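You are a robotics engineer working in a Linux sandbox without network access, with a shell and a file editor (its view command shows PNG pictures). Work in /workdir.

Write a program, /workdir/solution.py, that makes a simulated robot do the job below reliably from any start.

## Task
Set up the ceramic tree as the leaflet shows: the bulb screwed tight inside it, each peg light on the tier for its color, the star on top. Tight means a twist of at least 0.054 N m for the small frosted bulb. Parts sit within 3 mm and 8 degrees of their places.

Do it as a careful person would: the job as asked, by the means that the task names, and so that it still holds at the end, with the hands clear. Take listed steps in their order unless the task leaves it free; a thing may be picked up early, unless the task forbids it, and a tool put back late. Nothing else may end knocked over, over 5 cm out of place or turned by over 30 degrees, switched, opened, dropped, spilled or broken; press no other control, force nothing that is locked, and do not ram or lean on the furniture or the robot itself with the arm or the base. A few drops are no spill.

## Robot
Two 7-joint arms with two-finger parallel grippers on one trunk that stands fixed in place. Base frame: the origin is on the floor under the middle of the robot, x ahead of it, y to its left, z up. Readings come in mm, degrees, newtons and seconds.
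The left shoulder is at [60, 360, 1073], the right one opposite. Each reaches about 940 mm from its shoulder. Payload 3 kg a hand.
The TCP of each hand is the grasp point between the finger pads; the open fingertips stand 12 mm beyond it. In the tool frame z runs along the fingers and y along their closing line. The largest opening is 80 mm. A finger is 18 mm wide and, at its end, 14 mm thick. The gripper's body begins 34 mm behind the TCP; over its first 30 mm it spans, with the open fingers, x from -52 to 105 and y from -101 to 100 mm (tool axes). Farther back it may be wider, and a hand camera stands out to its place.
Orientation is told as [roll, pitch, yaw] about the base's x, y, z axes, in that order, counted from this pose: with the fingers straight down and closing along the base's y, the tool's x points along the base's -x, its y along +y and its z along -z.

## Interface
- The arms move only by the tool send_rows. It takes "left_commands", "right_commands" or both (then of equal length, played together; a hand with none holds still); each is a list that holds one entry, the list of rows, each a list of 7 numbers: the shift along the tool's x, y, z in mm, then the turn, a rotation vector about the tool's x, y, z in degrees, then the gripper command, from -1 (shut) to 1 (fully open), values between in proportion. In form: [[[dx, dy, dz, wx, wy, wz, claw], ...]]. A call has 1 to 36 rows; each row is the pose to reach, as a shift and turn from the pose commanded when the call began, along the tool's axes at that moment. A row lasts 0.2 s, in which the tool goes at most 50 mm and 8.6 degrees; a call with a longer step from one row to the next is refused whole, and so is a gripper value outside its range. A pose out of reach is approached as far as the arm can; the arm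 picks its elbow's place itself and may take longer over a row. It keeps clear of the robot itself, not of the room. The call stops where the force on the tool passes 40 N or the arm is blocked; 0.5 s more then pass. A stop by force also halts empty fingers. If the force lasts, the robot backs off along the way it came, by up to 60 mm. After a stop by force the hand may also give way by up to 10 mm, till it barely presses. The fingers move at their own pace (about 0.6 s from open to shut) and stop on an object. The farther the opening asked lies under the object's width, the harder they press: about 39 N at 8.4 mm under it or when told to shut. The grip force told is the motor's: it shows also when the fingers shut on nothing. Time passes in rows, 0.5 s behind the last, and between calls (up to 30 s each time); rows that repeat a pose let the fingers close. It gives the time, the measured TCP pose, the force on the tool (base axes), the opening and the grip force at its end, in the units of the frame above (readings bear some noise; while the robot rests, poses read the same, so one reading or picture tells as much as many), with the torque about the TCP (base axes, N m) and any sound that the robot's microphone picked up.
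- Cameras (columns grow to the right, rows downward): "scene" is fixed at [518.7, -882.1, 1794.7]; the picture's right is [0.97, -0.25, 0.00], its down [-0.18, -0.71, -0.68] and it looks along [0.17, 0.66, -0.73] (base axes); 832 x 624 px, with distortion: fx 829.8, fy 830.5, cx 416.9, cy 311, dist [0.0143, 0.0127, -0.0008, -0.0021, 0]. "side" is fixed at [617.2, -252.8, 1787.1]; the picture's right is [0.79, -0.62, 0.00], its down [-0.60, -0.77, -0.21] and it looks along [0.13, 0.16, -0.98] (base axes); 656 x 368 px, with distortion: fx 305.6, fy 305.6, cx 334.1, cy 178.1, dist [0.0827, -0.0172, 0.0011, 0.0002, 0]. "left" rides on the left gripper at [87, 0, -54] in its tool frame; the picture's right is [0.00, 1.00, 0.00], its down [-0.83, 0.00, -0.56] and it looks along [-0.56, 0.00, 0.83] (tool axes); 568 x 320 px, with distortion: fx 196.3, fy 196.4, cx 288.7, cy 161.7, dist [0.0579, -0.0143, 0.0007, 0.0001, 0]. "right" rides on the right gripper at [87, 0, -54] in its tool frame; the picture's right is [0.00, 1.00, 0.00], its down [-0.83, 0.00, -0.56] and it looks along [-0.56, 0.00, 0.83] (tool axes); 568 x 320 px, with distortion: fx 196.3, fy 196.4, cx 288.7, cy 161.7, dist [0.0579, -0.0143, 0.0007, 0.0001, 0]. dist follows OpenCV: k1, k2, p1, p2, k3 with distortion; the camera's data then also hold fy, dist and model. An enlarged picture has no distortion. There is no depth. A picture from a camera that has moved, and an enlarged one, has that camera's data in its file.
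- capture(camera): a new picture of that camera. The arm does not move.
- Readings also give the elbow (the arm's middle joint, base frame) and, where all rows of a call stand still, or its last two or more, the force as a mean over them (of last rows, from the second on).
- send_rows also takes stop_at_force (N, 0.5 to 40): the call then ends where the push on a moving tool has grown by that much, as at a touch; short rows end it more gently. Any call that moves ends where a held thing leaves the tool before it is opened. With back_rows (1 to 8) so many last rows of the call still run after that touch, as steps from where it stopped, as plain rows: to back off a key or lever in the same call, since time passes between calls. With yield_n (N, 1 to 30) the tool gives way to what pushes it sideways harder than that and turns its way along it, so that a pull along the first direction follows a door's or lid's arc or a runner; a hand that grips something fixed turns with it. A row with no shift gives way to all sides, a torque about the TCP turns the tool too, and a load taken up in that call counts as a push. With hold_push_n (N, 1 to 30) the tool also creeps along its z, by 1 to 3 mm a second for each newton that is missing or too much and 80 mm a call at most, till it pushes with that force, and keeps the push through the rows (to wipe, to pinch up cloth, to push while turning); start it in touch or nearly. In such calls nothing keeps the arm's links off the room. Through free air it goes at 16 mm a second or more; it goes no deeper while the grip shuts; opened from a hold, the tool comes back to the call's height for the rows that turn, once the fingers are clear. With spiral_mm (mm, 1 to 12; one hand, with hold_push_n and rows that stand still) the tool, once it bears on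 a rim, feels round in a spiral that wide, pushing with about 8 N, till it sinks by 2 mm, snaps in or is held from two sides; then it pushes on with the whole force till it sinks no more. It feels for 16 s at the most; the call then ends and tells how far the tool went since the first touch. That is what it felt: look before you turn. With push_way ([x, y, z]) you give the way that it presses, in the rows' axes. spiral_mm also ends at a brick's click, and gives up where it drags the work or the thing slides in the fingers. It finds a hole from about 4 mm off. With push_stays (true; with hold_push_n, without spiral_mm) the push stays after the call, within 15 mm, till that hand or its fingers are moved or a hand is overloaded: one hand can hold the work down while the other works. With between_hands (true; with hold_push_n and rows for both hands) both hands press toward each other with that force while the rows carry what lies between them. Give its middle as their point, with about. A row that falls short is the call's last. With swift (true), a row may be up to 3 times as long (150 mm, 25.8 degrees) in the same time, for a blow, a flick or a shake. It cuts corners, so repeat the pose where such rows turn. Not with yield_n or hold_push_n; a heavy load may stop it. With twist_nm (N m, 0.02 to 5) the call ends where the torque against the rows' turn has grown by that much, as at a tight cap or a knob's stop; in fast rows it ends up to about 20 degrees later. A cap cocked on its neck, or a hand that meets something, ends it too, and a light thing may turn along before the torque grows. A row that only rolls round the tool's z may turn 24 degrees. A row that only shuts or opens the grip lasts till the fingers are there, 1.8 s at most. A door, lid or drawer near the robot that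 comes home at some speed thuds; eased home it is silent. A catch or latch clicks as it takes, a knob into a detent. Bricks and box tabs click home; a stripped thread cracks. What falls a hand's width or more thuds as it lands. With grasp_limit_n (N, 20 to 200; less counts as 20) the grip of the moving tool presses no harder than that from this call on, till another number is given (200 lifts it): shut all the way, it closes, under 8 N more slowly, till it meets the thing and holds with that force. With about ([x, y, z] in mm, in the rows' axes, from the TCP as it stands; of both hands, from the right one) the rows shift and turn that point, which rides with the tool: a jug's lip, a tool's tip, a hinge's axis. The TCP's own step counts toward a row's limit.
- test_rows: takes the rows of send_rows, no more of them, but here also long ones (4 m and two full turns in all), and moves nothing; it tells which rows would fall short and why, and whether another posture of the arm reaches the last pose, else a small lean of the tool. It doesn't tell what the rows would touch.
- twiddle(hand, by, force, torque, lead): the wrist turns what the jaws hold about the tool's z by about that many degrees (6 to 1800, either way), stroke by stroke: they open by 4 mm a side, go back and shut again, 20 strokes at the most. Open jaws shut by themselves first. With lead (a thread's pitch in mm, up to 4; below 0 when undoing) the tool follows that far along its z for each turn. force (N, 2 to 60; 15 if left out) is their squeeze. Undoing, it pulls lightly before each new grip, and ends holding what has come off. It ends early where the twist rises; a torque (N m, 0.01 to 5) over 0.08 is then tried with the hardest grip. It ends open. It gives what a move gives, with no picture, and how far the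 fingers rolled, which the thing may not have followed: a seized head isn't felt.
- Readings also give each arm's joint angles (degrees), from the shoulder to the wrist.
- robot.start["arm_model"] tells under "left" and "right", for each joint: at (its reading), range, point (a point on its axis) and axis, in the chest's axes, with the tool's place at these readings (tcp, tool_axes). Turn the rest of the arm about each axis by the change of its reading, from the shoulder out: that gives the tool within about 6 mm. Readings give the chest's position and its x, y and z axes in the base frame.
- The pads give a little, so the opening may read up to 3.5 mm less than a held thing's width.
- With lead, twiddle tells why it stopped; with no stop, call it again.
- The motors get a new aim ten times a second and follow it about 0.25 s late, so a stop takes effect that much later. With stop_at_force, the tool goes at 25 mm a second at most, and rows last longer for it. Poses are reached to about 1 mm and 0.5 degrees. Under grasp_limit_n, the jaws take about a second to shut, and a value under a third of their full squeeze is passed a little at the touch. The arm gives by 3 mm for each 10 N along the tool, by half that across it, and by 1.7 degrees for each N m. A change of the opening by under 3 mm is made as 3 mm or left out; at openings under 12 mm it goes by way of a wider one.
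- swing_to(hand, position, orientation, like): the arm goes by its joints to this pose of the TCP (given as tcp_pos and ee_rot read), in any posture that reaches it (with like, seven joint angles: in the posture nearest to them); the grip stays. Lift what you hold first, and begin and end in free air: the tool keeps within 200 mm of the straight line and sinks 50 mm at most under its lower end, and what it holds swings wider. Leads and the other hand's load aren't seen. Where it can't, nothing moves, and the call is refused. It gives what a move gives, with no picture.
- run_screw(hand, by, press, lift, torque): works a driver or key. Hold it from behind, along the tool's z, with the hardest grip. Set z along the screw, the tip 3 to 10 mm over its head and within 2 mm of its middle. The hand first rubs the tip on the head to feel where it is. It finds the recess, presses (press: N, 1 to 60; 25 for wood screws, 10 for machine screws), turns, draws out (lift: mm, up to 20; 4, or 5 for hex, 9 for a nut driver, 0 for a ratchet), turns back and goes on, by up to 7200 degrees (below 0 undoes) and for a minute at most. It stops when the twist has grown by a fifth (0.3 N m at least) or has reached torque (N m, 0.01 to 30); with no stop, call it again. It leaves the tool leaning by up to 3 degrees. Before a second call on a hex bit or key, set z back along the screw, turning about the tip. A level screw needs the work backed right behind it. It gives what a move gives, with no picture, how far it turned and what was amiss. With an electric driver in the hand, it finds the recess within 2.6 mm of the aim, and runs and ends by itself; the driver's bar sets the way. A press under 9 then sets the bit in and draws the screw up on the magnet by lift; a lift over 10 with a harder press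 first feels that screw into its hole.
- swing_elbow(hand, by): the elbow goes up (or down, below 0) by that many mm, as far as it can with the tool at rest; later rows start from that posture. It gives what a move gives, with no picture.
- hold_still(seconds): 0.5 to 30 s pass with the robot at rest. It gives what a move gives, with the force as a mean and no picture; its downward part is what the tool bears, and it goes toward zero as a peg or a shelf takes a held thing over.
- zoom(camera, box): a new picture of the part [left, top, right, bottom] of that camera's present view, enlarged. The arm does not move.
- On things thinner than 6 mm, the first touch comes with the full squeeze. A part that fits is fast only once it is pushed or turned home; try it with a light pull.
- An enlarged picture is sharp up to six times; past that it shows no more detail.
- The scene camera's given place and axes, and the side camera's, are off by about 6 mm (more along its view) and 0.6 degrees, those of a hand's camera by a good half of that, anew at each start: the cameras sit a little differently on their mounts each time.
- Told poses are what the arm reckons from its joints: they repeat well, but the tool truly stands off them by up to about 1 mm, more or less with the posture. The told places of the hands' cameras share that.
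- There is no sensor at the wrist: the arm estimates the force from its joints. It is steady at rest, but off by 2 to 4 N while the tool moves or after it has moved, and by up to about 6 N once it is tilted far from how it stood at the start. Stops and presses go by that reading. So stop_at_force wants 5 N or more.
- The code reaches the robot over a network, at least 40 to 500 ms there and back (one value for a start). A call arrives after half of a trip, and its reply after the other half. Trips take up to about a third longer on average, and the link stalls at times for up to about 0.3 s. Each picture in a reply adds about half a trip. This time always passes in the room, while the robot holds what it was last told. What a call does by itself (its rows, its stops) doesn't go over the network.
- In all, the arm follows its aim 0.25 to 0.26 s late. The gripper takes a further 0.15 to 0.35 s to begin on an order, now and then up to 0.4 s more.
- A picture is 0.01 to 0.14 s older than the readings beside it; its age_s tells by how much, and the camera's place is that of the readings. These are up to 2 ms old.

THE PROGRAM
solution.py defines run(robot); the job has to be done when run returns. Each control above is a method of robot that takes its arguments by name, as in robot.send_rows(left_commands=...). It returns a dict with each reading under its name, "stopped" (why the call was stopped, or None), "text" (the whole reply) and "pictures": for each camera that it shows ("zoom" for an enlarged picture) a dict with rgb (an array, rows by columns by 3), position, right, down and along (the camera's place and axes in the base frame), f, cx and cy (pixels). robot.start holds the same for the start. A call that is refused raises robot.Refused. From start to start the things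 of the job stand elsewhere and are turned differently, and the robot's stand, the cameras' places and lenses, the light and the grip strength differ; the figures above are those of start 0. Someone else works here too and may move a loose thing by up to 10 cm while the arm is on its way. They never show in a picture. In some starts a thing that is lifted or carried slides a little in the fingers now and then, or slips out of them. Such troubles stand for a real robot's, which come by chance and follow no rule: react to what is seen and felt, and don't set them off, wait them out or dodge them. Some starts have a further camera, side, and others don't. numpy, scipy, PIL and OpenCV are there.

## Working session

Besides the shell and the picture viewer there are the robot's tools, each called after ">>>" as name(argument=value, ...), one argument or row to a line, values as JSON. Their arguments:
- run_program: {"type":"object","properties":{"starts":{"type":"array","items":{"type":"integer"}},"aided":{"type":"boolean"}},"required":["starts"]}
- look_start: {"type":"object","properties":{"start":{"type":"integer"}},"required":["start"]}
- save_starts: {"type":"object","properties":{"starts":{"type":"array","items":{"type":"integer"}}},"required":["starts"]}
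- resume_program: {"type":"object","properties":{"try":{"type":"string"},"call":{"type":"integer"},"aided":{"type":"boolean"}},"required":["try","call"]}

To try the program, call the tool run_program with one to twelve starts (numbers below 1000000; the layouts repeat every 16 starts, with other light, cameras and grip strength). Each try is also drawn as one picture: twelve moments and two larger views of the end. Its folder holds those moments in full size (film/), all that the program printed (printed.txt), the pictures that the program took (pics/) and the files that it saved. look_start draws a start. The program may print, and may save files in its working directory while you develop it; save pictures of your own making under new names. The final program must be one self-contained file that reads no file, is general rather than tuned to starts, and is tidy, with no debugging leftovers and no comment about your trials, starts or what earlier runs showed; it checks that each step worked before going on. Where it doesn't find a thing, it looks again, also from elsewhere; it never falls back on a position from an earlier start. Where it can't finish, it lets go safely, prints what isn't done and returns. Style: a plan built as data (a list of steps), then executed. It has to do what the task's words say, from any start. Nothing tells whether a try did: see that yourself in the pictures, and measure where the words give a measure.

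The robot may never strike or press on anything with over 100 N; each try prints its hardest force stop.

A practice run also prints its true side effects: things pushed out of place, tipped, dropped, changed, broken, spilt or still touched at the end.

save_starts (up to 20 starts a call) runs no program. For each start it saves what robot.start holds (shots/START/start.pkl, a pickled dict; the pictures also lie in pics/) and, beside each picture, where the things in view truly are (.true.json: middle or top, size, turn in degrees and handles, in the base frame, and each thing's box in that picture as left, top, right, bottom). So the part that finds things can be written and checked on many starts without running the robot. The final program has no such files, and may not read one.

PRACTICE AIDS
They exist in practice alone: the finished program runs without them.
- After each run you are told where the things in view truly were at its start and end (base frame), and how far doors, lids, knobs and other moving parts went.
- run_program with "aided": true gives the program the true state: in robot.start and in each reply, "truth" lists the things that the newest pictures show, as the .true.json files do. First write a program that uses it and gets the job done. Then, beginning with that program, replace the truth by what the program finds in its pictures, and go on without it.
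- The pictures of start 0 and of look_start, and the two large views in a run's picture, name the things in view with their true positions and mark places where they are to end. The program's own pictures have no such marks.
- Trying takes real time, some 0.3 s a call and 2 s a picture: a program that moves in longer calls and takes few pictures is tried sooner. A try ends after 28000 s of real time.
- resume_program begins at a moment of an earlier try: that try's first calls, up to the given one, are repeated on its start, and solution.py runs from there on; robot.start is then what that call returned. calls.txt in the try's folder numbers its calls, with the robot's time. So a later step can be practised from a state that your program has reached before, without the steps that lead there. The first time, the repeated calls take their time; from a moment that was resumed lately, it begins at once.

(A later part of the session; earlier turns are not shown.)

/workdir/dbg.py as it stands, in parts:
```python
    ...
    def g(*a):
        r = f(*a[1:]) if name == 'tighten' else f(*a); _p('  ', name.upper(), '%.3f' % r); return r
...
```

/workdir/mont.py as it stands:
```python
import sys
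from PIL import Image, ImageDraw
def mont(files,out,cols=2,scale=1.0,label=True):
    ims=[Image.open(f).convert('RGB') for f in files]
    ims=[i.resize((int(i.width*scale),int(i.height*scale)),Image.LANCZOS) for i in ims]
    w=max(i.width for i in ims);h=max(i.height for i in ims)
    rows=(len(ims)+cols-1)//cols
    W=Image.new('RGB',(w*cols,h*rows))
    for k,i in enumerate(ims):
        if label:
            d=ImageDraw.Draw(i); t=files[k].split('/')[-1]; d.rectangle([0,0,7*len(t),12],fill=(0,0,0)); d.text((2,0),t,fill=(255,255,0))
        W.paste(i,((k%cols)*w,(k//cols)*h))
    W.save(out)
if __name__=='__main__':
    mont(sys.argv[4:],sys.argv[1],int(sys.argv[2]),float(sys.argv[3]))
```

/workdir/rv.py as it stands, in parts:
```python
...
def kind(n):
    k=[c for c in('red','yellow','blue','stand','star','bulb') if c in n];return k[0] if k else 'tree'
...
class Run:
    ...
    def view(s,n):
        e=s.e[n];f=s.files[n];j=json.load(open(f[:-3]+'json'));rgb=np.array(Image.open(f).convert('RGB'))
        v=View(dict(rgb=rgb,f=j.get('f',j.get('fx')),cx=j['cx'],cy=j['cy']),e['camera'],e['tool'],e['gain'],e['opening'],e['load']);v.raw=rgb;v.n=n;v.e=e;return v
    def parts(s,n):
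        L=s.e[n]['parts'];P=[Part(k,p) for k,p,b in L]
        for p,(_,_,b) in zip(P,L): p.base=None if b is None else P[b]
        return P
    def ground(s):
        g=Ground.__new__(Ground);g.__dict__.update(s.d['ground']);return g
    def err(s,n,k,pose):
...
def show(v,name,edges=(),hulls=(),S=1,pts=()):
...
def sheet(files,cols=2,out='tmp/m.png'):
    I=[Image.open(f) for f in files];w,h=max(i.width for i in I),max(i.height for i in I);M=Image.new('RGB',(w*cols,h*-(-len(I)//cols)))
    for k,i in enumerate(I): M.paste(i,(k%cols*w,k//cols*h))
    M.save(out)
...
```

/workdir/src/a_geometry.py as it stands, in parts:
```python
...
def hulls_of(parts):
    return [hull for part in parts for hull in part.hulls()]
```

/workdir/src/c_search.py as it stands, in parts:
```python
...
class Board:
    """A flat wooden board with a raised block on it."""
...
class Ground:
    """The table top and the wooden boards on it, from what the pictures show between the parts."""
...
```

```bash
cd /workdir; grep -n "MOVE\|TROUBLE" runs/017_start3/dbg.txt | cut -c1-190 | head -24; grep -B14 -m1 TROUBLE runs/017_start3/dbg.txt | cut -c1-200
```

```text
32:[  24   32.5] MOVE right yellow park up [715.1  92.4 778.9] [  0. -26.  75.] -> [580.1 -45.  778.9] [ -0. -26.  90.] cost 0.07 skew 0.0 w 11.6
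53:[  43   75.4] MOVE left stand park up [844.1  73.5 802.3] [  0.  -30.  -41.7] -> [700.1 110.  802.3] [  0. -30. -60.] cost 0.33 skew 0.0 w 22
78:[  62  106.6] MOVE right bulb park lying [596.  187.1 765.5] [-0.4 -0.7 54. ] -> [ 703.1 -297.   765.8] [ 0.  0. 45.] cost 5.88 skew -30 w 11.4
96:[  78  135.6] MOVE right bulb park lying [ 720.1 -280.   765.8] [ 0.  0. 45.] -> [ 640.1 -360.   765.8] [ 0.  0. 45.] cost 2.81 skew 0 w 22
114:[  95  157.9] MOVE right bulb seat lying [ 640.1 -360.   767.6] [ 0. 45. 45.] -> [702.9 104.2 823. ] [  0.  -45.   91.2] cost 1.85 skew 0.0 w 22
172:[ 138  288.3] MOVE left tree seat up [782.8 287.7 947.6] [ -0.4   0.1 -42.2] -> [701.2 108.5 979.9] [  0.    0.  -63.7] cost 0.43 skew 0.0 w 18
194:[ 156  320.0] MOVE right red seat up [652.8  -0.5 777.4] [  0. -26.  75.] -> [636.6  58.4 835.7] [  0.2 -25.7  38.1] cost 0.54 skew 0.0 w 11.6
217:[ 173  343.1] TROUBLE run:1890 | <lambda>:1879 | mount:1786 | <genexpr>:1786 | transfer:1686 | insert:1635 | hold_over:1605 | move:1949 | move:919 the right arm was held up
250:[ 193  376.5] MOVE right red seat up [ 723.5 -125.   792.9] [  0. -26.  90.] -> [729.3  33.  837.2] [  0.4 -25.7 109.9] cost 0.82 skew 0.0 w 11.6
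275:[ 210  404.4] TROUBLE run:1890 | <lambda>:1879 | mount:1786 | <genexpr>:1786 | transfer:1686 | insert:1635 | hold_over:1605 | move:1949 | move:919 the right arm was held up
311:[ 230  438.3] MOVE right red seat up [ 648.2 -211.9  777. ] [  0. -26.  90.] -> [725.1  31.2 836.4] [  0.4 -25.7 107.5] cost 0.61 skew 0.0 w 11.6
333:[ 247  467.1] TROUBLE run:1890 | <lambda>:1879 | mount:1786 | <genexpr>:1786 | transfer:1686 | insert:1635 | hold_over:1605 | move:1949 | move:919 the right arm was held up
370:[ 269  505.3] MOVE right red seat lying [ 642.7 -216.5  768.3] [-0.  26.  80.5] -> [723.   26.3 832.1] [  0.4 -44.6  91.8] cost 2.39 skew 0.0 w 11.6
374:[ 271  513.1] TROUBLE run:1890 | <lambda>:1879 | mount:1786 | <genexpr>:1786 | transfer:1680 | pick:1945 | pick:1585 | reach_for:1580 | locate:1541 the red part is not where it was
406:[ 288  537.9] MOVE right red seat up [ 646.1 -259.6  776.6] [  0. -26.  90.] -> [724.2  31.1 836.3] [  0.4 -25.7 106.9] cost 0.45 skew 0.0 w 11.6
432:[ 306  567.4] TROUBLE run:1890 | <lambda>:1879 | mount:1786 | <genexpr>:1786 | transfer:1686 | insert:1627 | locate:1541 the tree part is not where it was
468:[ 327  604.5] MOVE right red seat lying [ 725.1 -126.5  789.1] [  0.   16.9 123.1] -> [723.1  30.8 836.2] [  0.4 -25.8 106.3] cost 1.57 skew 0.0 w 11.6
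471:[ 329  614.0] TROUBLE run:1890 | <lambda>:1879 | mount:1786 | <genexpr>:1786 | transfer:1680 | pick:1945 | pick:1585 | reach_for:1580 | locate:1541 the red part is not where it was
504:[ 346  640.4] MOVE right red seat up [ 818.4 -270.9  776.6] [  0. -26.  75.] -> [723.5  31.2 837. ] [  0.4 -25.7 106.4] cost 0.45 skew 0.0 w 11.6
527:[ 363  669.3] TROUBLE run:1890 | <lambda>:1879 | mount:1786 | <genexpr>:1786 | transfer:1686 | insert:1635 | hold_over:1605 | move:1949 | move:919 the right arm was held up
562:[ 384  705.6] MOVE right red seat lying [ 642.5 -217.2  768.9] [-0.  22.6 81.2] -> [720.3  25.7 831.9] [  0.3 -44.6  90.1] cost 2.24 skew 0.0 w 11.6
565:[ 386  713.3] TROUBLE run:1890 | <lambda>:1879 | mount:1786 | <genexpr>:1786 | transfer:1680 | pick:1945 | pick:1585 | reach_for:1580 | locate:1541 the red part is not where it was
599:[ 404  739.3] MOVE right red seat lying [ 726.5 -127.5  788.7] [  0.   33.3 -84.1] -> [629.5 163.6 832. ] [ -0.8 -59.9 -23. ] cost 5.08 skew 0.0 w 11.6
624:[ 421  771.5] TROUBLE run:1890 | <lambda>:1879 | mount:1786 | <genexpr>:1786 | transfer:1686 | insert:1631 | g:1955 | height_over:1642 | check_load:1551 the red part has slid in the fing
[ 164  333.4]      send_rows r [655.5   1.1 822.8] [  0.1 -25.5  75.1] w 10.8 F [ 1.  -0.8 -1.5] Tz 0.07   
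[ 165  335.8]      send_rows r [622.9  47.2 914.3] [  0.4 -25.4  37.9] w 10.8 F [-0.7 -2.2 -0.5] Tz 0.02   
[ 166  335.8]   fit check_load red [166] q 0.92 moved [-0.3 -0.5 -0.9] turn [ 1.   0.2 -0. ] ERR [1.7 0.6 0.2] tilt 1.3/1
[ 167  335.8]   fit locate tree [167] q 0.97 moved [ 1.1  1.9 -2. ] turn [ 0.2 -0.2  0.4] ERR [ 1.2 -0.3 -0.1] tilt 0.1/0 yaw -123.4/-124.0
[ 168  338.3]      send_rows r [637.9  60.4 851. ] [ -0.9 -25.1  38.9] w 10.8 F [1.6 0.1 0.3] Tz 0.12   
[ 168  338.3]       miss [-0.9 -0.4 -0.3]
[ 169  338.3]   fit check_load red [169] q 0.85 moved [-0.2 -0.1 -0.1] turn [-0.2  0.2 -0. ] ERR [ 1.3  0.7 -0. ] tilt 0.2/1
[ 169  338.3]   fit locate tree [167, 169] q 0.94 moved [ 0.1  0.  -0.1] turn [ 0.1 -0.   0. ] ERR [ 1.3 -0.3 -0.2] tilt 0.2/0 yaw -123.3/-124.0
[ 170  339.6]      send_rows r [639.1  60.9 850.6] [ -0.9 -25.1  39.4] w 10.8 F [-0.2 -3.   0.1] Tz 0.08   
[ 171  341.4]      send_rows r [639.4  61.2 843. ] [ -0.4 -25.4  39.2] w 10.8 F [ 0.5 -1.1  0.4] Tz 0.05   
[ 172  341.4]   fit check_load red [172] q 0.72 moved [-4.4 -3.5  0.9] turn [ 17.8 -22.2   0.3] ERR [-3.  -3.2  1.4] tilt 28.6/1
[ 172  341.4]   fit height_over tree [172] q 0.95 moved [-0.1 -0.2  0.5] turn [ 0.  -0.1 -0.1] ERR [ 1.2 -0.5  0.2] tilt 0.2/0 yaw -123.5/-124.0
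[ 172  341.4]    HEIGHT_OVER 10.393
[ 173  343.1]      send_rows r [643.3  64.5 850.9] [-0.7 -6.3 38.7] w 10.8 F [-2.  -4.8  3.3] Tz -0.21  stopped in row 6 (right hand): the force on the tool passed its limit at 40 N (the readings are 
[ 173  343.1] TROUBLE run:1890 | <lambda>:1879 | mount:1786 | <genexpr>:1786 | transfer:1686 | insert:1635 | hold_over:1605 | move:1949 | move:919 the right arm was held up
```

```bash
cd /workdir; cat rv.py; python - <<'E'
s=open('rv.py').read()
s=s.replace("g=Ground.__new__(Ground);g.__dict__.update(s.d['ground']);return g","""g=Ground.__new__(Ground);g.__dict__.update(s.d['ground']);B=[]
        for b in g.boards: x=Board.__new__(Board);x.__dict__.update(b);B.append(x)
        g.boards=B;return g""")
open('rv.py','w').write(s)
E
python rv.py 017_start3 167,169,172 1 red
```

```text
"""offline replay of views saved by dbg.py"""
import sys,time,pickle,glob,json,os
exec(''.join(open(f).read() for f in sorted(glob.glob('src/*.py'))))
from PIL import Image,ImageDraw
from mont import mont
np.set_printoptions(precision=1,suppress=True,linewidth=190)
def kind(n):
    k=[c for c in('red','yellow','blue','stand','star','bulb') if c in n];return k[0] if k else 'tree'
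HH={'stand':24,'tree':98.5,'star':29.5,'bulb':26.5}
class Run:
    def __init__(s,r):
        s.dir=glob.glob(f'runs/{r}*')[0] if not os.path.isdir(f'runs/{r}') else f'runs/{r}';s.d=pickle.load(open(s.dir+'/dbg.pkl','rb'));s.e={e['n']:e for e in s.d['views']}
        s.files=dict(zip(s.e,sorted(glob.glob(s.dir+'/pics/*_zoom.png'),key=lambda f:int(os.path.basename(f).split('_')[0]))))
    def view(s,n):
        e=s.e[n];f=s.files[n];j=json.load(open(f[:-3]+'json'));rgb=np.array(Image.open(f).convert('RGB'))
        v=View(dict(rgb=rgb,f=j.get('f',j.get('fx')),cx=j['cx'],cy=j['cy']),e['camera'],e['tool'],e['gain'],e['opening'],e['load']);v.raw=rgb;v.n=n;v.e=e;return v
    def parts(s,n):
        L=s.e[n]['parts'];P=[Part(k,p) for k,p,b in L]
        for p,(_,_,b) in zip(P,L): p.base=None if b is None else P[b]
        return P
    def ground(s):
        g=Ground.__new__(Ground);g.__dict__.update(s.d['ground']);return g
    def err(s,n,k,pose):
        c=carry(pose,HH.get(k,19.5)*UP);T=[t for t in s.e[n]['truth'] if kind(t['name'])==k]
        if not T: return None
        t=min(T,key=lambda t:norm(c-t['centre']));return c-t['centre']
def show(v,name,edges=(),hulls=(),S=1,pts=()):
    im=Image.fromarray(v.raw);im=im.resize((int(im.width*S),int(im.height*S)),Image.LANCZOS);d=ImageDraw.Draw(im)
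    for c,P,n in edges:
        for p in v.project(P): d.point(tuple((p+.5)*S),fill=(255,0,255))
    for P in hulls:
        H=cv2.convexHull(v.project(P).astype(np.float32))[:,0];d.polygon([tuple((p+.5)*S) for p in H],outline=(0,255,255))
    for P in pts:
        p=(v.project(np.array(P))+.5)*S;d.ellipse([*(p-1.5),*(p+1.5)],fill=(0,255,0))
    d.text((3,3),str(v.n),fill=(255,255,0));im.save(f'tmp/{name}.png');return f'tmp/{name}.png'
def sheet(files,cols=2,out='tmp/m.png'):
    I=[Image.open(f) for f in files];w,h=max(i.width for i in I),max(i.height for i in I);M=Image.new('RGB',(w*cols,h*-(-len(I)//cols)))
    for k,i in enumerate(I): M.paste(i,(k%cols*w,k//cols*h))
    M.save(out)
if __name__=='__main__':
    R=Run(sys.argv[1]);N=list(map(int,sys.argv[2].split(',')));S=float(sys.argv[3]) if len(sys.argv)>3 else 1
    sheet([show(R.view(n),f'v{n}',S=S,hulls=hulls_of([p for p in R.parts(n) if p.kind in sys.argv[4].split(',')]) if len(sys.argv)>4 else ()) for n in N],2 if S>.6 else 3)
```

View /workdir/tmp/m.png

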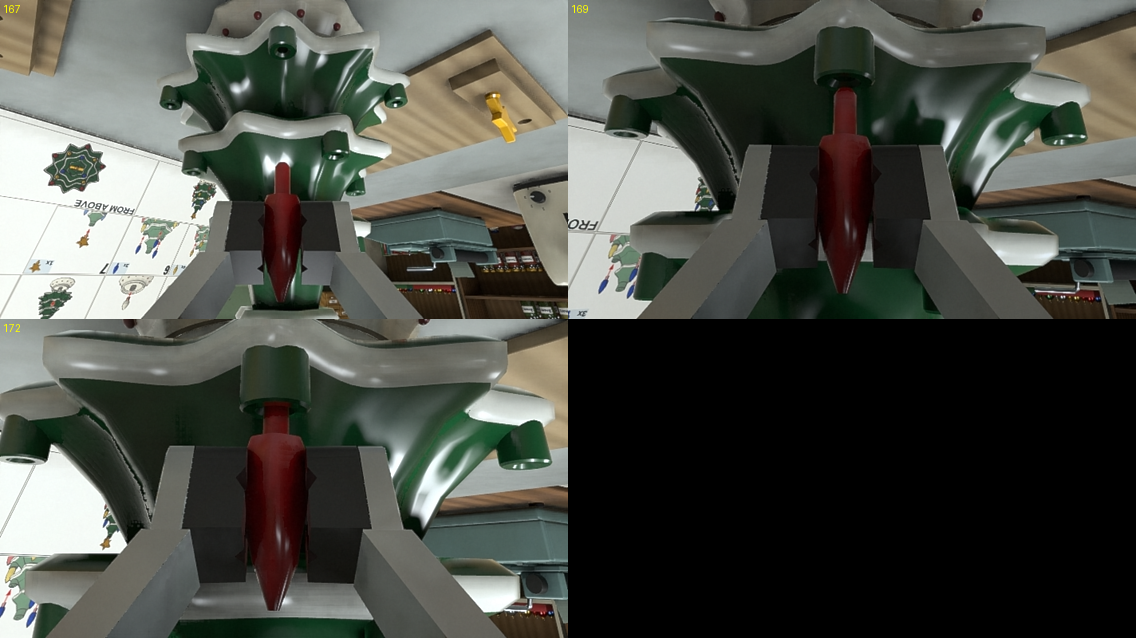

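```bash
cd /workdir; for r in 6 7 12; do echo == $r; grep -B3 TROUBLE runs/017_start$r/dbg.txt | grep -v "^--" | sed 's/run:1890 | <lambda>:18[0-9]* | //; s/<genexpr>:[0-9]* | //' | cut -c1-165 | head -26; done
```

```text
== 6
[  72  137.4]      send_rows l [618.8 424.4 766.1] [-2.  20.2 14.5] w 65.5 F [-0.4 -1.3  0.4] Tz 0.01   
[  73  139.5]      send_rows l [636.2 431.  817.3] [-2.  20.2 14.5] w 65.5 F [-0.8  0.5  0.2] Tz 0.13   
[  74  139.5]   fit rests_well bulb [74] q 0.18 moved [ 5.3  1.7 -1.6] turn [-1.3 -0.2  6.9] ERR [-2.4 -0.1 -1.2] tilt 88.7/90
[  74  139.5] TROUBLE mount:1792 | clear:1774 | park:1697 | transfer:1691 the bulb part does not rest where it was put
[ 110  207.5]      send_rows l [746.1  38.5 829.3] [ -0.7 -44.9 -57. ] w 34.1 F [1.3 1.7 1.3] Tz 0.01   
[ 111  209.6]      send_rows l [724.7  71.3 868.1] [ -0.7 -44.9 -56.9] w 34.1 F [ 0.1  0.9 -0.6] Tz -0.09   
[ 112  209.6]   fit rests_well bulb [112] q 0.91 moved [ 1.1 -2.  -4. ] turn [-1.9 -1.   0.5] ERR [0.7 0.6 1.5] tilt 2.2/0
[ 112  209.6] TROUBLE mount:1786 | transfer:1691 the bulb part does not rest where it was put
[ 183  411.5]   fit height_over tree [183] q 0.95 moved [-0.  -0.6 -0. ] turn [ 0.1 -0.   0. ] ERR [ 1.8  0.4 -0.2] tilt 0.4/0 yaw -93.1/-93.0
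[ 183  411.5]    HEIGHT_OVER 10.202
[ 184  413.7]      send_rows r [728.6 -38.2 853.6] [-0.5 -3.9 83.6] w 11.7 F [-1.3 -0.9  3.9] Tz -0.03  stopped in row 5 (right hand): the force on the tool passed i
[ 184  413.7] TROUBLE mount:1786 | transfer:1686 | insert:1635 | hold_over:1605 | move:1949 | move:919 the right arm was held up
[ 241  509.2]    HEIGHT_OVER 11.972
[ 242  511.2]      send_rows l [732.4 107.9 847.5] [  0.4 -26.3 -58.9] w 11.2 F [1.2 6.  2.9] Tz -0.06   
[ 242  511.2]       miss [-1.7 -0.  -3.6]
[ 242  511.2] TROUBLE mount:1786 | transfer:1686 | insert:1637 the red part does not go into its hole
[ 279  581.0]       miss [ 0.3  4.4 10.3]
[ 280  581.0]   fit check_load red [280] q 0.78 moved [-0.1  0.2 -0.3] turn [ 0.9  1.3 -0.1] ERR [-1.   3.5  3.7] tilt 1.0/21
[ 280  581.0]   fit locate tree [280] q 0.31 moved [ 0.1 -2.2  1.5] turn [-0.1 -0.2 -1.7] ERR [-0.   1.4 -1.3] tilt 0.1/3 yaw -93.6/-94.0
[ 280  581.0] TROUBLE mount:1786 | transfer:1686 | insert:1627 | locate:1541 the tree part is not where it was
[ 337  675.0]    HEIGHT_OVER 11.968
[ 338  676.9]      send_rows l [736.8 107.1 846.8] [ -0.  -21.6 -60.8] w 11.2 F [1.6 4.3 1.9] Tz 0.05   
[ 338  676.9]       miss [-1.1  0.4 -3.4]
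[ 338  676.9] TROUBLE mount:1786 | transfer:1686 | insert:1637 the red part does not go into its hole
[ 376  747.1]   fit height_over tree [376] q 0.89 moved [ 0.  -0.   0.3] turn [ 0.   0.1 -0.5] ERR [ 2.9 -1.1 -0.1] tilt 0.2/0 yaw -95.5/-95.0
[ 376  747.1]    HEIGHT_OVER 10.335
== 7
[  39   69.8]      send_rows l [601.   41.  764.8] [   0.3    0.  -120.2] w 31.9 F [ 0.1 -1.8 -0.5] Tz 0.09   
[  40   71.8]      send_rows l [600.8  41.1 819.6] [   0.3    0.  -120.2] w 31.9 F [-0.1 -0.6 -0.7] Tz 0.06   
[  41   71.8]   fit rests_well bulb [41] q 0.01 moved [-0.2 -0.8  0.2] turn [-0.2  0.1  0.5] ERR [-13.1   8.2   1.5] tilt 89.8/90
[  41   71.8] TROUBLE run:1890 | bring_stand:1755 | clear:1774 | park:1697 | transfer:1691 the bulb part does not rest where it was put
[  66  117.1]      send_rows l [862.8  95.5 810.9] [ -0.3 -30.4 -23.8] w 20.2 F [ 0.4  0.1 -3.8] Tz 0.0   
[  67  120.5]      send_rows l [729.5  80.5 811.5] [ -0.6 -30.3 -59.4] w 20.2 F [ 0.8  0.7 -4. ] Tz 0.06   
[  68  120.5]   fit check_load stand [68] q 0.45 moved [-0.4  1.3  0.5] turn [-1.3 -1.9 -4.8] ERR [0.8 0.8 1. ] tilt 2.2/0 yaw -19.9/-82.0
[  68  120.5] TROUBLE run:1890 | bring_stand:1756 | transfer:1682 | set_down:1609 | bring_over:1598 | check_load:1551 the stand part has slid in the fingers
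[ 124  215.1]      send_rows l [746.5 123.2 853.8] [  -1.2  -53.  -111.1] w 34.1 F [-0.6  0.1  2.5] Tz -0.02   
[ 124  215.1]       miss [-1.4 -2.2 -1.9]
[ 125  215.1]   fit rests_well bulb [125] q 0.00 moved [0. 0. 0.] turn [0. 0. 0.] ERR [-1.2 -0.6  0.7] tilt 0.0/0
[ 125  215.1] TROUBLE mount:1786 | transfer:1691 the bulb part does not rest where it was put
[ 158  345.4]      send_rows l [730.3  79.  905.6] [  -0.2    0.2 -119.5] w 36.1 F [-0.4 -0.3  0.6] Tz 0.04   
[ 158  345.4]       miss [-1.1 -2.6 -0.1]
[ 159  345.4]   fit locate stand [157, 159] q 0.43 moved [ 3.5  7.1 13.3] turn [0.  0.  2.5] ERR [ 1.   2.2 13.5] tilt 0.0/0 yaw 10.7/-112.0
[ 159  345.4] TROUBLE run:1890 | screw_bulb:1820 | locate:1541 the stand part is not where it was
[ 177  382.1]   fit locate bulb [177] q 0.51 moved [ 0.1 -0.4  0.7] turn [ 7.8 13.8  0. ] ERR [0.1 0.2 0.6] tilt 15.8/0
[ 178  384.1]      send_rows l [740.3  79.9 843.5] [ 8.1 13.7  1.1] w 36.1 F [-1.9 -0.8 -0.1] Tz 0.02   
[ 179  384.1]   fit locate bulb [177, 179] q 0.45 moved [-0.3  0.2  0.2] turn [-2.4  1.6  0.8] ERR [-0.3  0.2  0.8] tilt 16.3/0
[ 179  384.1] TROUBLE run:1890 | screw_bulb:1807 | reach_for:1580 | locate:1541 the bulb part is not where it was
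[ 214  458.0]      send_rows l [727.8  85.4 897.9] [   7.2   -1.6 -119.7] w 36.1 F [ 1.1 -0.4  0.2] Tz 0.13   
[ 214  458.0]       miss [-1.4 -2.7  0.1]
[ 215  458.0]   fit locate stand [213, 215] q 0.12 moved [-9.8 -5.1 -1.4] turn [ 0.   0.  -1.1] ERR [ 6.2  5.7 -1.2] tilt 0.0/0 yaw 7.0/180.0
[ 215  458.0] TROUBLE run:1890 | screw_bulb:1820 | locate:1541 the stand part is not where it was
[ 306  617.1]   fit height_over tree [306] q 0.97 moved [-0.2 -0.2  0.5] turn [0.2 0.  0.1] ERR [ 0.6  0.8 -0. ] tilt 0.4/0 yaw -69.5/-69.0
[ 306  617.1]    HEIGHT_OVER 10.440
== 12
[  60  100.9]      send_rows l [761.2  85.4 827.5] [ -0.6 -44.5 -29.9] w 34.1 F [1.5 1.1 1.3] Tz -0.24   
[  61  102.9]      send_rows l [728.3 105.5 866.4] [ -0.6 -44.5 -29.9] w 34.1 F [1.1 0.5 1.4] Tz -0.19   
[  62  102.9]   fit rests_well bulb [62] q 0.77 moved [ 2.1 -1.3 -3.3] turn [-1.8 -3.2  0.3] ERR [-0.3 -0.6  0.6] tilt 3.7/0
[  62  102.9] TROUBLE mount:1786 | transfer:1691 the bulb part does not rest where it was put
[ 132  289.3]   fit height_over tree [132] q 0.94 moved [-0.1  0.1  0.1] turn [0.  0.  0.2] ERR [ 1.3 -0.4 -0.8] tilt 0.2/0 yaw -125.6/-126.0
[ 132  289.3]    HEIGHT_OVER 10.658
[ 133  291.6]      send_rows r [713.9  39.6 863.2] [ 1.5  1.4 21.4] w 11.4 F [-13.8  -6.2  22.7] Tz 0.15   
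[ 133  291.6] TROUBLE mount:1786 | transfer:1686 | insert:1635 | hold_over:1605 | move:1949 | move:919 the right arm was held up
[ 168  351.7]   fit height_over tree [168] q 0.97 moved [ 0.2  0.2 -0.1] turn [0.1 0.1 0.1] ERR [ 1.1 -0.5 -1.2] tilt 0.3/0 yaw -125.8/-126.0
[ 168  351.7]    HEIGHT_OVER 10.628
[ 169  354.0]      send_rows r [712.7  38.6 863.1] [ 1.1  2.6 22.3] w 11.4 F [-11.7  -7.   23. ] Tz 0.06   
[ 169  354.0] TROUBLE mount:1786 | transfer:1686 | insert:1635 | hold_over:1605 | move:1949 | move:919 the right arm was held up
[ 205  414.4]   fit height_over tree [205] q 0.95 moved [ 0.3 -0.1  0.1] turn [0.1 0.  0.2] ERR [ 1.6 -0.4 -0.8] tilt 0.2/0 yaw -125.2/-125.0
[ 205  414.4]    HEIGHT_OVER 10.326
[ 206  416.1]      send_rows r [708.9  34.8 849. ] [ 0.7 -7.9 22.2] w 11.4 F [-0.5 -0.4  0.8] Tz 0.06  stopped in row 5 (right hand): the force on the tool passed it
[ 206  416.1] TROUBLE mount:1786 | transfer:1686 | insert:1635 | hold_over:1605 | move:1949 | move:919 the right arm was held up
[ 244  477.0]   fit check_load red [244] q 0.81 moved [-0.7 -0.3  0.3] turn [-0.7  1.7  0.1] ERR [-4.3 -1.6  2.6] tilt 0.7/21
[ 244  477.0]   fit locate tree [244] q 0.99 moved [3.6 1.4 1.6] turn [-1.2  3.3 -0. ] ERR [ 1.  -0.6 -1.2] tilt 3.6/4 yaw -125.4/-125.0
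[ 245  478.3]      send_rows r [713.4  38.6 862.1] [ 1.   1.2 21.8] w 11.4 F [-11.6  -6.3  20.8] Tz 0.1   
[ 245  478.3] TROUBLE mount:1786 | transfer:1686 | insert:1629 | hold_over:1605 | move:1949 | move:919 the right arm was held up
[ 308  588.3]      send_rows l [798.4 212.5 860. ] [ -0.1 -54.9 -94.7] w 23.1 F [ 2.7  0.6 -0.3] Tz -0.3   
[ 308  588.3]       miss [-1.5 -0.1 -3.1]
[ 309  588.3]   fit rests_well red [309] q 0.01 moved [ 0.7 -0.   0. ] turn [-0. -1.  0.] ERR [-12.6   5.9  14.7] tilt 1.0/93
[ 309  588.3] TROUBLE mount:1786 | transfer:1691 the red part does not rest where it was put
[ 344  647.9]       miss [-0.1 -0.1 11.8]
[ 345  647.9]   fit check_load red [345] q 0.90 moved [-6.9  4.3  4.9] turn [ -9.9 -16.6  -0.5] ERR [-9.2  5.8  7.2] tilt 22.4/6
```

```bash
cd /workdir; sed -n '/\[  99 /,/\[ 112 /p' runs/017_start6/dbg.txt | cut -c1-175 | tail -19; python - <<'E'
from rv import *
F=[]
for r,N in (('017_start6',[112]),('017_start7',[41,68,125,159,177])):
    R=Run(r)
    for n in N:
        v=R.view(n);P=R.parts(n)
        print(n,[(t['name'][-5:],t['centre']) for t in v.e['truth'] if kind(t['name']) in('bulb','stand')])
        F.append(show(v,f'{r}_{n}',hulls=hulls_of([p for p in P if p.kind in('bulb','stand')])))
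sheet(F)
E
```

```text
[ 100  189.8]      send_rows l [628.7 421.1 812.4] [ -0.1  46.6 -75.5] w 21.1 F [-0.6  1.5 -0.5] Tz -0.18   
[ 101  196.0]      send_rows l [732.5  60.8 893.8] [  0.3 -45.  -59.9] w 21.1 F [-0.6  1.5  1.5] Tz -0.01   
[ 101  196.0]       miss [-0.1  0.2  1.1]
[ 102  196.0]   fit check_load bulb [102] q 0.91 moved [-0.4  0.5 -1.3] turn [-0.  -0.4  0.2] ERR [ 1.7 -0.3  0.4] tilt 0.3/1
[ 103  196.0]   fit locate stand [103] q 0.81 moved [ 1.5 -1.3  0.7] turn [0. 0. 0.] ERR [ 2.  -1.7  1.2] tilt 0.0/0 yaw 15.4/-105.0
[ 104  199.4]      send_rows l [748.1  34.6 834.7] [ -0.4 -44.9 -59.5] w 21.1 F [1.4 1.5 0.5] Tz -0.19   
[ 104  199.4]       miss [-1.5  1.4 -1. ]
[ 105  199.4]   fit check_load bulb [105] q 0.90 moved [-0.   0.1  0. ] turn [0.3 0.2 0.2] ERR [ 1.4 -0.7  0.2] tilt 0.3/1
[ 105  199.4]   fit locate stand [103, 105] q 0.65 moved [-2.5  4.4  3.9] turn [0.  0.  2.9] ERR [-0.5  2.7  5.1] tilt 0.0/0 yaw 18.3/-105.0
[ 106  201.6]      send_rows l [745.5  38.5 838.9] [  0.1 -45.  -57.5] w 21.1 F [ 0.3 -1.3 -0.2] Tz 0.08   
[ 106  201.6]       miss [-1.5  1.  -0.6]
[ 107  203.5]      send_rows l [746.3  37.4 832.2] [  0.  -45.5 -57. ] w 21.1 F [-0.6  2.5  0.3] Tz 0.08   
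[ 108  203.5]   fit check_load bulb [108] q 0.84 moved [-0.1  0.1 -0.1] turn [-0.1  0.   0.1] ERR [ 1.2 -0.1 -0.4] tilt 0.4/2
[ 108  203.5]    HEIGHT_OVER 2.992
[ 109  205.5]      send_rows l [746.1  38.5 829.2] [ -0.7 -44.9 -57. ] w 21.1 F [1.2 1.8 1.2] Tz 0.0   
[ 109  205.5]       miss [-1.   1.2 -0.9]
[ 110  207.5]      send_rows l [746.1  38.5 829.3] [ -0.7 -44.9 -57. ] w 34.1 F [1.3 1.7 1.3] Tz 0.01   
[ 111  209.6]      send_rows l [724.7  71.3 868.1] [ -0.7 -44.9 -56.9] w 34.1 F [ 0.1  0.9 -0.6] Tz -0.09   
[ 112  209.6]   fit rests_well bulb [112] q 0.91 moved [ 1.1 -2.  -4. ] turn [-1.9 -1.   0.5] ERR [0.7 0.6 1.5] tilt 2.2/0
112 [('stand', [750.0, 31.0, 774.0]), (' bulb', [750.0, 31.0, 818.0])]
41 [('stand', [862.0, 97.0, 774.0]), (' bulb', [615.0, 35.0, 761.0])]
68 [('stand', [729.0, 82.0, 786.0]), (' bulb', [615.0, 35.0, 761.0])]
125 [('stand', [729.0, 79.0, 774.0]), (' bulb', [729.0, 79.0, 818.0])]
159 [('stand', [732.0, 84.0, 774.0]), (' bulb', [732.0, 84.0, 811.0])]
177 [('stand', [732.0, 84.0, 774.0]), (' bulb', [732.0, 84.0, 811.0])]
```

View /workdir/tmp/m.png

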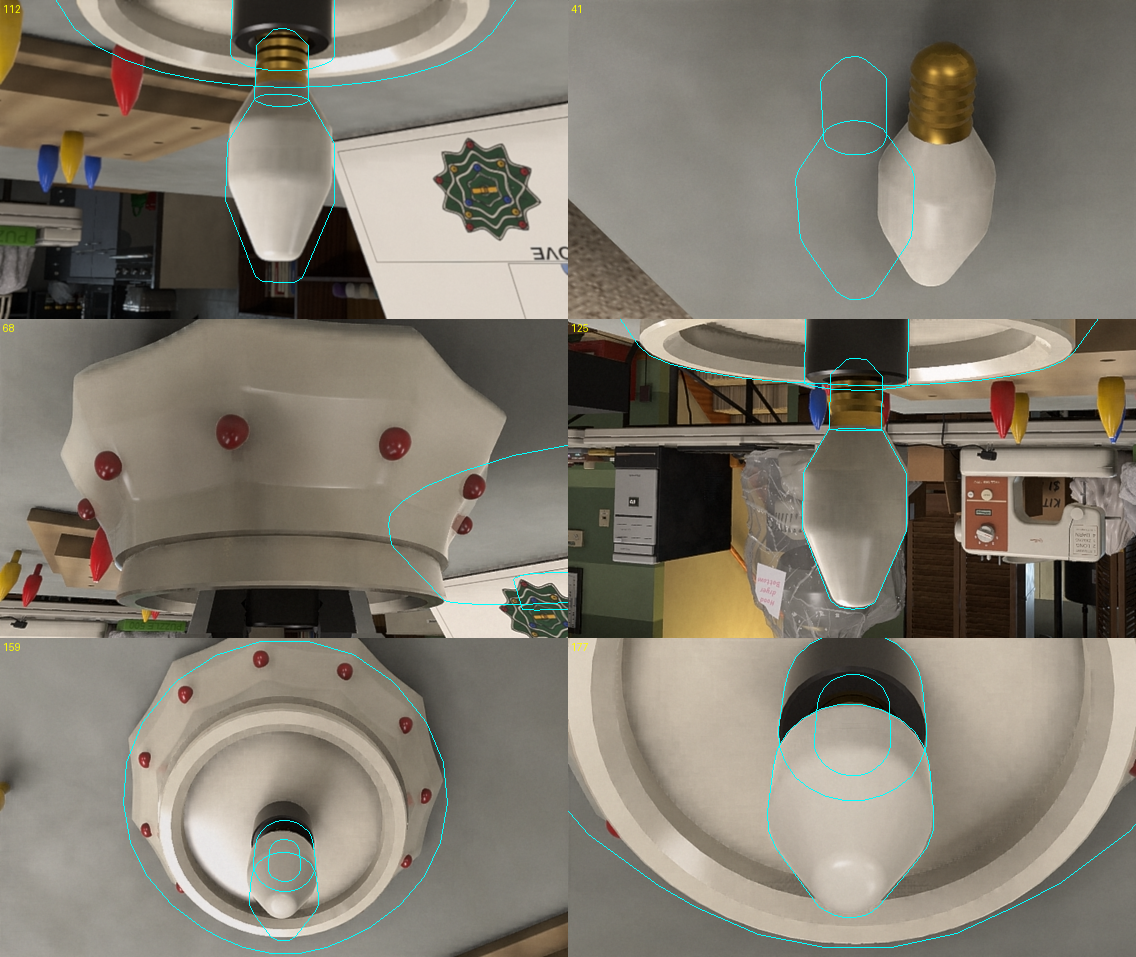

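```bash
cd /workdir; sed -n '/\[ 21[0-9] /,/\[ 246 /p' runs/017_start6/dbg.txt | grep -v "^\[ 20\|miss" | grep -A40 MOVE | cut -c1-150 | sed 's/send_rows/sr/; s/   */ /g' | head -34; grep -n "fit locate red.*q 0.[0-4]" runs/017*/dbg.txt | cut -c1-170 | sed 's/runs.017_//; s/dbg.txt//' | awk '!s[$1 $(NF-1) $NF]++' | head -20
```

```text
start12/:571:[ 369  695.7]   fit locate red [367, 369] q 0.49 moved [ 0.7 -0.6 -0.6] turn [0. 0. 0.] ERR [ 0.6 -1.2  0.7] tilt 0.0/0
start12/:611:[ 391  734.4]   fit locate red [389, 391] q 0.39 moved [ 1.3 -1.  -1. ] turn [0. 0. 0.] ERR [ 1.1 -1.9  0. ] tilt 0.0/0
start12/:649:[ 412  772.4]   fit locate red [410, 412] q 0.49 moved [ 0.6 -0.6 -0.5] turn [0. 0. 0.] ERR [ 0.5 -1.1  0.5] tilt 0.0/0
start12/:688:[ 433  810.0]   fit locate red [431, 433] q 0.46 moved [ 1.1 -0.9 -0.8] turn [0. 0. 0.] ERR [ 0.8 -1.4  0.4] tilt 0.0/0
start12/:728:[ 455  849.0]   fit locate red [453, 455] q 0.44 moved [ 0.8 -0.5 -0.5] turn [0. 0. 0.] ERR [ 0.5 -1.2  0.7] tilt 0.0/0
start12/:765:[ 476  886.7]   fit locate red [474, 476] q 0.49 moved [ 0.7 -0.6 -0.5] turn [0. 0. 0.] ERR [ 0.5 -1.1  0.6] tilt 0.0/0
start3/:373:[ 271  513.1]   fit locate red [271] q 0.46 moved [-0.9 -1.9  0.3] turn [ 7.4 -1.2 -0.1] ERR [0.1 0.3 2. ] tilt 63.4/109
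start3/:470:[ 329  614.0]   fit locate red [329] q 0.46 moved [ 0.3 -1.7  1.3] turn [  0.1  17.1 -13.3] ERR [ 0.9 -1.7  4.3] tilt 37.8/93
start3/:564:[ 386  713.3]   fit locate red [386] q 0.47 moved [-0.9 -1.9  0. ] turn [ 6.1 -0.7 -0.7] ERR [-0.1  0.2  2.5] tilt 61.5/109
start3/:664:[ 444  820.0]   fit locate red [444] q 0.49 moved [-1.9 -1.2 -0.4] turn [-15.6  -1.1  -0.6] ERR [ 0.2  0.4 -0.1] tilt 103.0/93
start3/:700:[ 463  854.2]   fit locate red [463] q 0.45 moved [-0.4 -1.4 -0.3] turn [-1.2  5.  -8.6] ERR [-0.2 -1.7  5.8] tilt 59.3/93
start3/:793:[ 521  962.7]   fit locate red [521] q 0.47 moved [-0.4 -1.1  0.9] turn [ -4.9   7.3 -12.2] ERR [ 0.3 -2.1  3.3] tilt 56.6/93
start6/:636:[ 397  787.5]   fit locate red [397] q 0.45 moved [-0.6  2.3 -1.6] turn [0. 0. 0.] ERR [0.4 0.9 1.5] tilt 0.0/0
start6/:671:[ 417  825.9]   fit locate red [417] q 0.44 moved [-0.6  2.4 -1.1] turn [0. 0. 0.] ERR [0.5 0.9 1.1] tilt 0.0/0
start6/:706:[ 437  864.3]   fit locate red [437] q 0.42 moved [-0.6  2.3 -2. ] turn [0. 0. 0.] ERR [0.2 0.7 1.6] tilt 0.0/0
start6/:741:[ 457  902.7]   fit locate red [457] q 0.44 moved [-0.5  2.  -2. ] turn [0. 0. 0.] ERR [0.5 0.8 1.5] tilt 0.0/0
start6/:774:[ 477  941.2]   fit locate red [477] q 0.46 moved [-0.5  2.  -1.9] turn [0. 0. 0.] ERR [0.4 0.6 1.7] tilt 0.0/0
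start6/:811:[ 498  981.0]   fit locate red [498] q 0.39 moved [-0.8  2.6 -1. ] turn [0. 0. 0.] ERR [0.5 1.  1.5] tilt 0.0/0
start7/:825:[ 539 1018.9]   fit locate red [539] q 0.46 moved [-1.4 -0.7  1. ] turn [-23.8  -1.9   0.5] ERR [-0.4 -0.4  1.4] tilt 115.9/87
start7/:861:[ 558 1053.6]   fit locate red [558] q 0.45 moved [-1.2 -0.9  1.1] turn [-24.5  -2.    0.5] ERR [-0.5 -0.5  1.5] tilt 114.1/87
```

```bash
cd /workdir; python - <<'E'
from rv import *
F=[]
for r,N in (('017_start12',[367,369]),('017_start3',[271,329,444]),('017_start6',[397])):
    R=Run(r)
    for n in N:
        v=R.view(n);P=R.parts(n)
        F.append(show(v,f'{r}_{n}',hulls=hulls_of([p for p in P if p.kind in('red',)])))
sheet(F)
E
awk '/^\[ 20[0-9] /,/^\[ 247 /' runs/017_start6/dbg.txt | grep -v "miss" | grep -A40 MOVE | cut -c1-150 | sed 's/send_rows/sr/; s/   */ /g' | head -30
```

```text
[ 205 458.6] MOVE left red seat up [627.9 79.6 776.2] [ 0. -26. -60.] -> [729.1 113.1 835.3] [ -0.1 -26.1 -57.9] cost 0.55 skew 0.0 w 11.6
[ 206 463.0] sr l [611.5 110.6 848.4] [ 0.5 -26.2 -60. ] w 23.4 F [0.4 2.1 1.6] Tz 0.03 
[ 207 463.0] fit locate red [207] q 0.97 moved [ 1.1 -0.5 0.4] turn [0. 0. 0.] ERR [ 1.5 -1.2 1.2] tilt 0.0/0
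[ 208 465.4] sr l [621.7 89.2 799. ] [ -0.1 -25.8 -60.2] w 23.4 F [ 2.3 0.5 -0.3] Tz 0.14 
[ 209 465.4] fit locate red [207, 209] q 0.95 moved [ 0.2 -0.2 -0.2] turn [0. 0. 0.] ERR [ 1.7 -1.4 1. ] tilt 0.0/0
[ 210 467.8] sr l [627.9 79.9 776.2] [ -0.1 -25.8 -60.2] w 23.4 F [-0.4 0.9 0.4] Tz 0.07 
[ 211 468.9] sr l [629.5 79. 776.6] [ 0. -26.3 -59.7] w 23.4 F [ 1.9 0.8 -0.5] Tz -0.11 
[ 212 471.5] sr l [629.5 79. 776.7] [ 0. -26.3 -59.7] w 11.4 F [ 1.9 0.8 -0.6] Tz -0.11 {'grasp_limit_n': 20} 
[ 213 474.0] sr l [628.8 79.4 822.1] [ 0. -26.3 -59.7] w 11.4 F [-0.6 1.1 -1. ] Tz -0.03 
[ 214 476.6] sr l [719.5 128. 912.5] [ -0.1 -26.2 -58. ] w 11.4 F [ 0.3 1. -0.5] Tz -0.07 
[ 215 476.6] fit check_load red [215] q 0.91 moved [-0.3 0.9 -0.1] turn [-0.8 1.9 0. ] ERR [ 2.3 -1.3 0.6] tilt 2.2/2
[ 216 476.6] fit locate tree [216] q 0.90 moved [ 1.3 -1.2 0.3] turn [ 0.1 -0. -0.1] ERR [ 3. -1.1 -0. ] tilt 0.1/0 yaw -91.0/-91.0
[ 217 480.1] sr l [729.7 111.9 850.9] [ 2. -26.6 -58.5] w 11.4 F [ 0.1 2.1 -0.1] Tz -0.03 
[ 218 480.1] fit check_load red [218] q 0.95 moved [-0. -0. -0.] turn [ 0.1 -0.1 0.1] ERR [ 2.6 -1.1 0.3] tilt 0.1/0
[ 218 480.1] fit locate tree [216, 218] q 0.88 moved [ 0.2 -0.3 -0.3] turn [ 0.1 0. -0. ] ERR [ 3.2 -1.4 -0.3] tilt 0.1/0 yaw -91.0/-91.0
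[ 219 481.9] sr l [729.7 111.9 850.9] [ 2. -26.6 -58.5] w 11.4 F [-0.1 2. -0.1] Tz -0.02 
[ 220 484.1] sr l [730.7 111. 843.1] [ 2.6 -26.6 -59.2] w 11.2 F [-2. 2.7 1.6] Tz 0.04 
[ 221 484.1] fit check_load red [221] q 0.87 moved [-1.7 2.6 0.7] turn [-17.2 -11.6 -1.1] ERR [0. 1.4 1.4] tilt 20.7/1
[ 221 484.1] fit height_over tree [221] q 0.90 moved [ 0.4 -0.1 0. ] turn [ 0. 0.1 -0.7] ERR [ 3.6 -1.4 -0.3] tilt 0.1/0 yaw -91.8/-91.0
[ 221 484.1] HEIGHT_OVER 9.525
[ 222 486.5] sr l [732.8 107.1 852.4] [ 1.1 -6.7 -57.8] w 11.2 F [-1.3 4.1 5.6] Tz 0.02 
[ 223 486.5] fit check_load red [223] q 0.93 moved [ 1.5 -2.3 -2. ] turn [16.3 9.7 0.1] ERR [ 2.3 -1.8 -0.9] tilt 18.2/17
[ 223 486.5] fit locate tree [223] q 0.93 moved [ 0.9 -0.6 0.9] turn [ 0.5 0.5 -0.2] ERR [ 3.2 -0.1 -0.4] tilt 0.7/1 yaw -91.2/-91.0
[ 224 488.9] sr l [728.9 112.3 850.2] [ 0.7 -23.6 -57.5] w 11.2 F [2.1 0.1 0.6] Tz -0.02 
[ 225 490.7] sr l [730.6 111.1 844.9] [ 0.6 -24.2 -57.5] w 11.2 F [-1.3 -1.6 0.5] Tz 0.08 
[ 226 490.7] fit check_load red [226] q 0.83 moved [ 0.3 -0.6 0. ] turn [-1.5 -0.9 0.1] ERR [ 2.7 -2.5 -0.1] tilt 1.1/0
[ 226 490.7] fit height_over tree [226] q 0.92 moved [-0.6 0.4 -1. ] turn [-0.5 -0.4 -0.1] ERR [ 3.4 -1.5 -0.4] tilt 0.1/0 yaw -91.3/-91.0
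[ 226 490.7] HEIGHT_OVER 9.038
[ 227 492.8] sr l [729.5 113.7 853.1] [ 0.6 -22.7 -57.9] w 11.2 F [ 0.2 0.5 -0.7] Tz -0.02 
[ 228 492.8] fit check_load red [228] q 0.96 moved [-0.4 0.7 0.1] turn [0.3 0.3 0.1] ERR [ 2.1 -1.3 0.1] tilt 0.9/1
```

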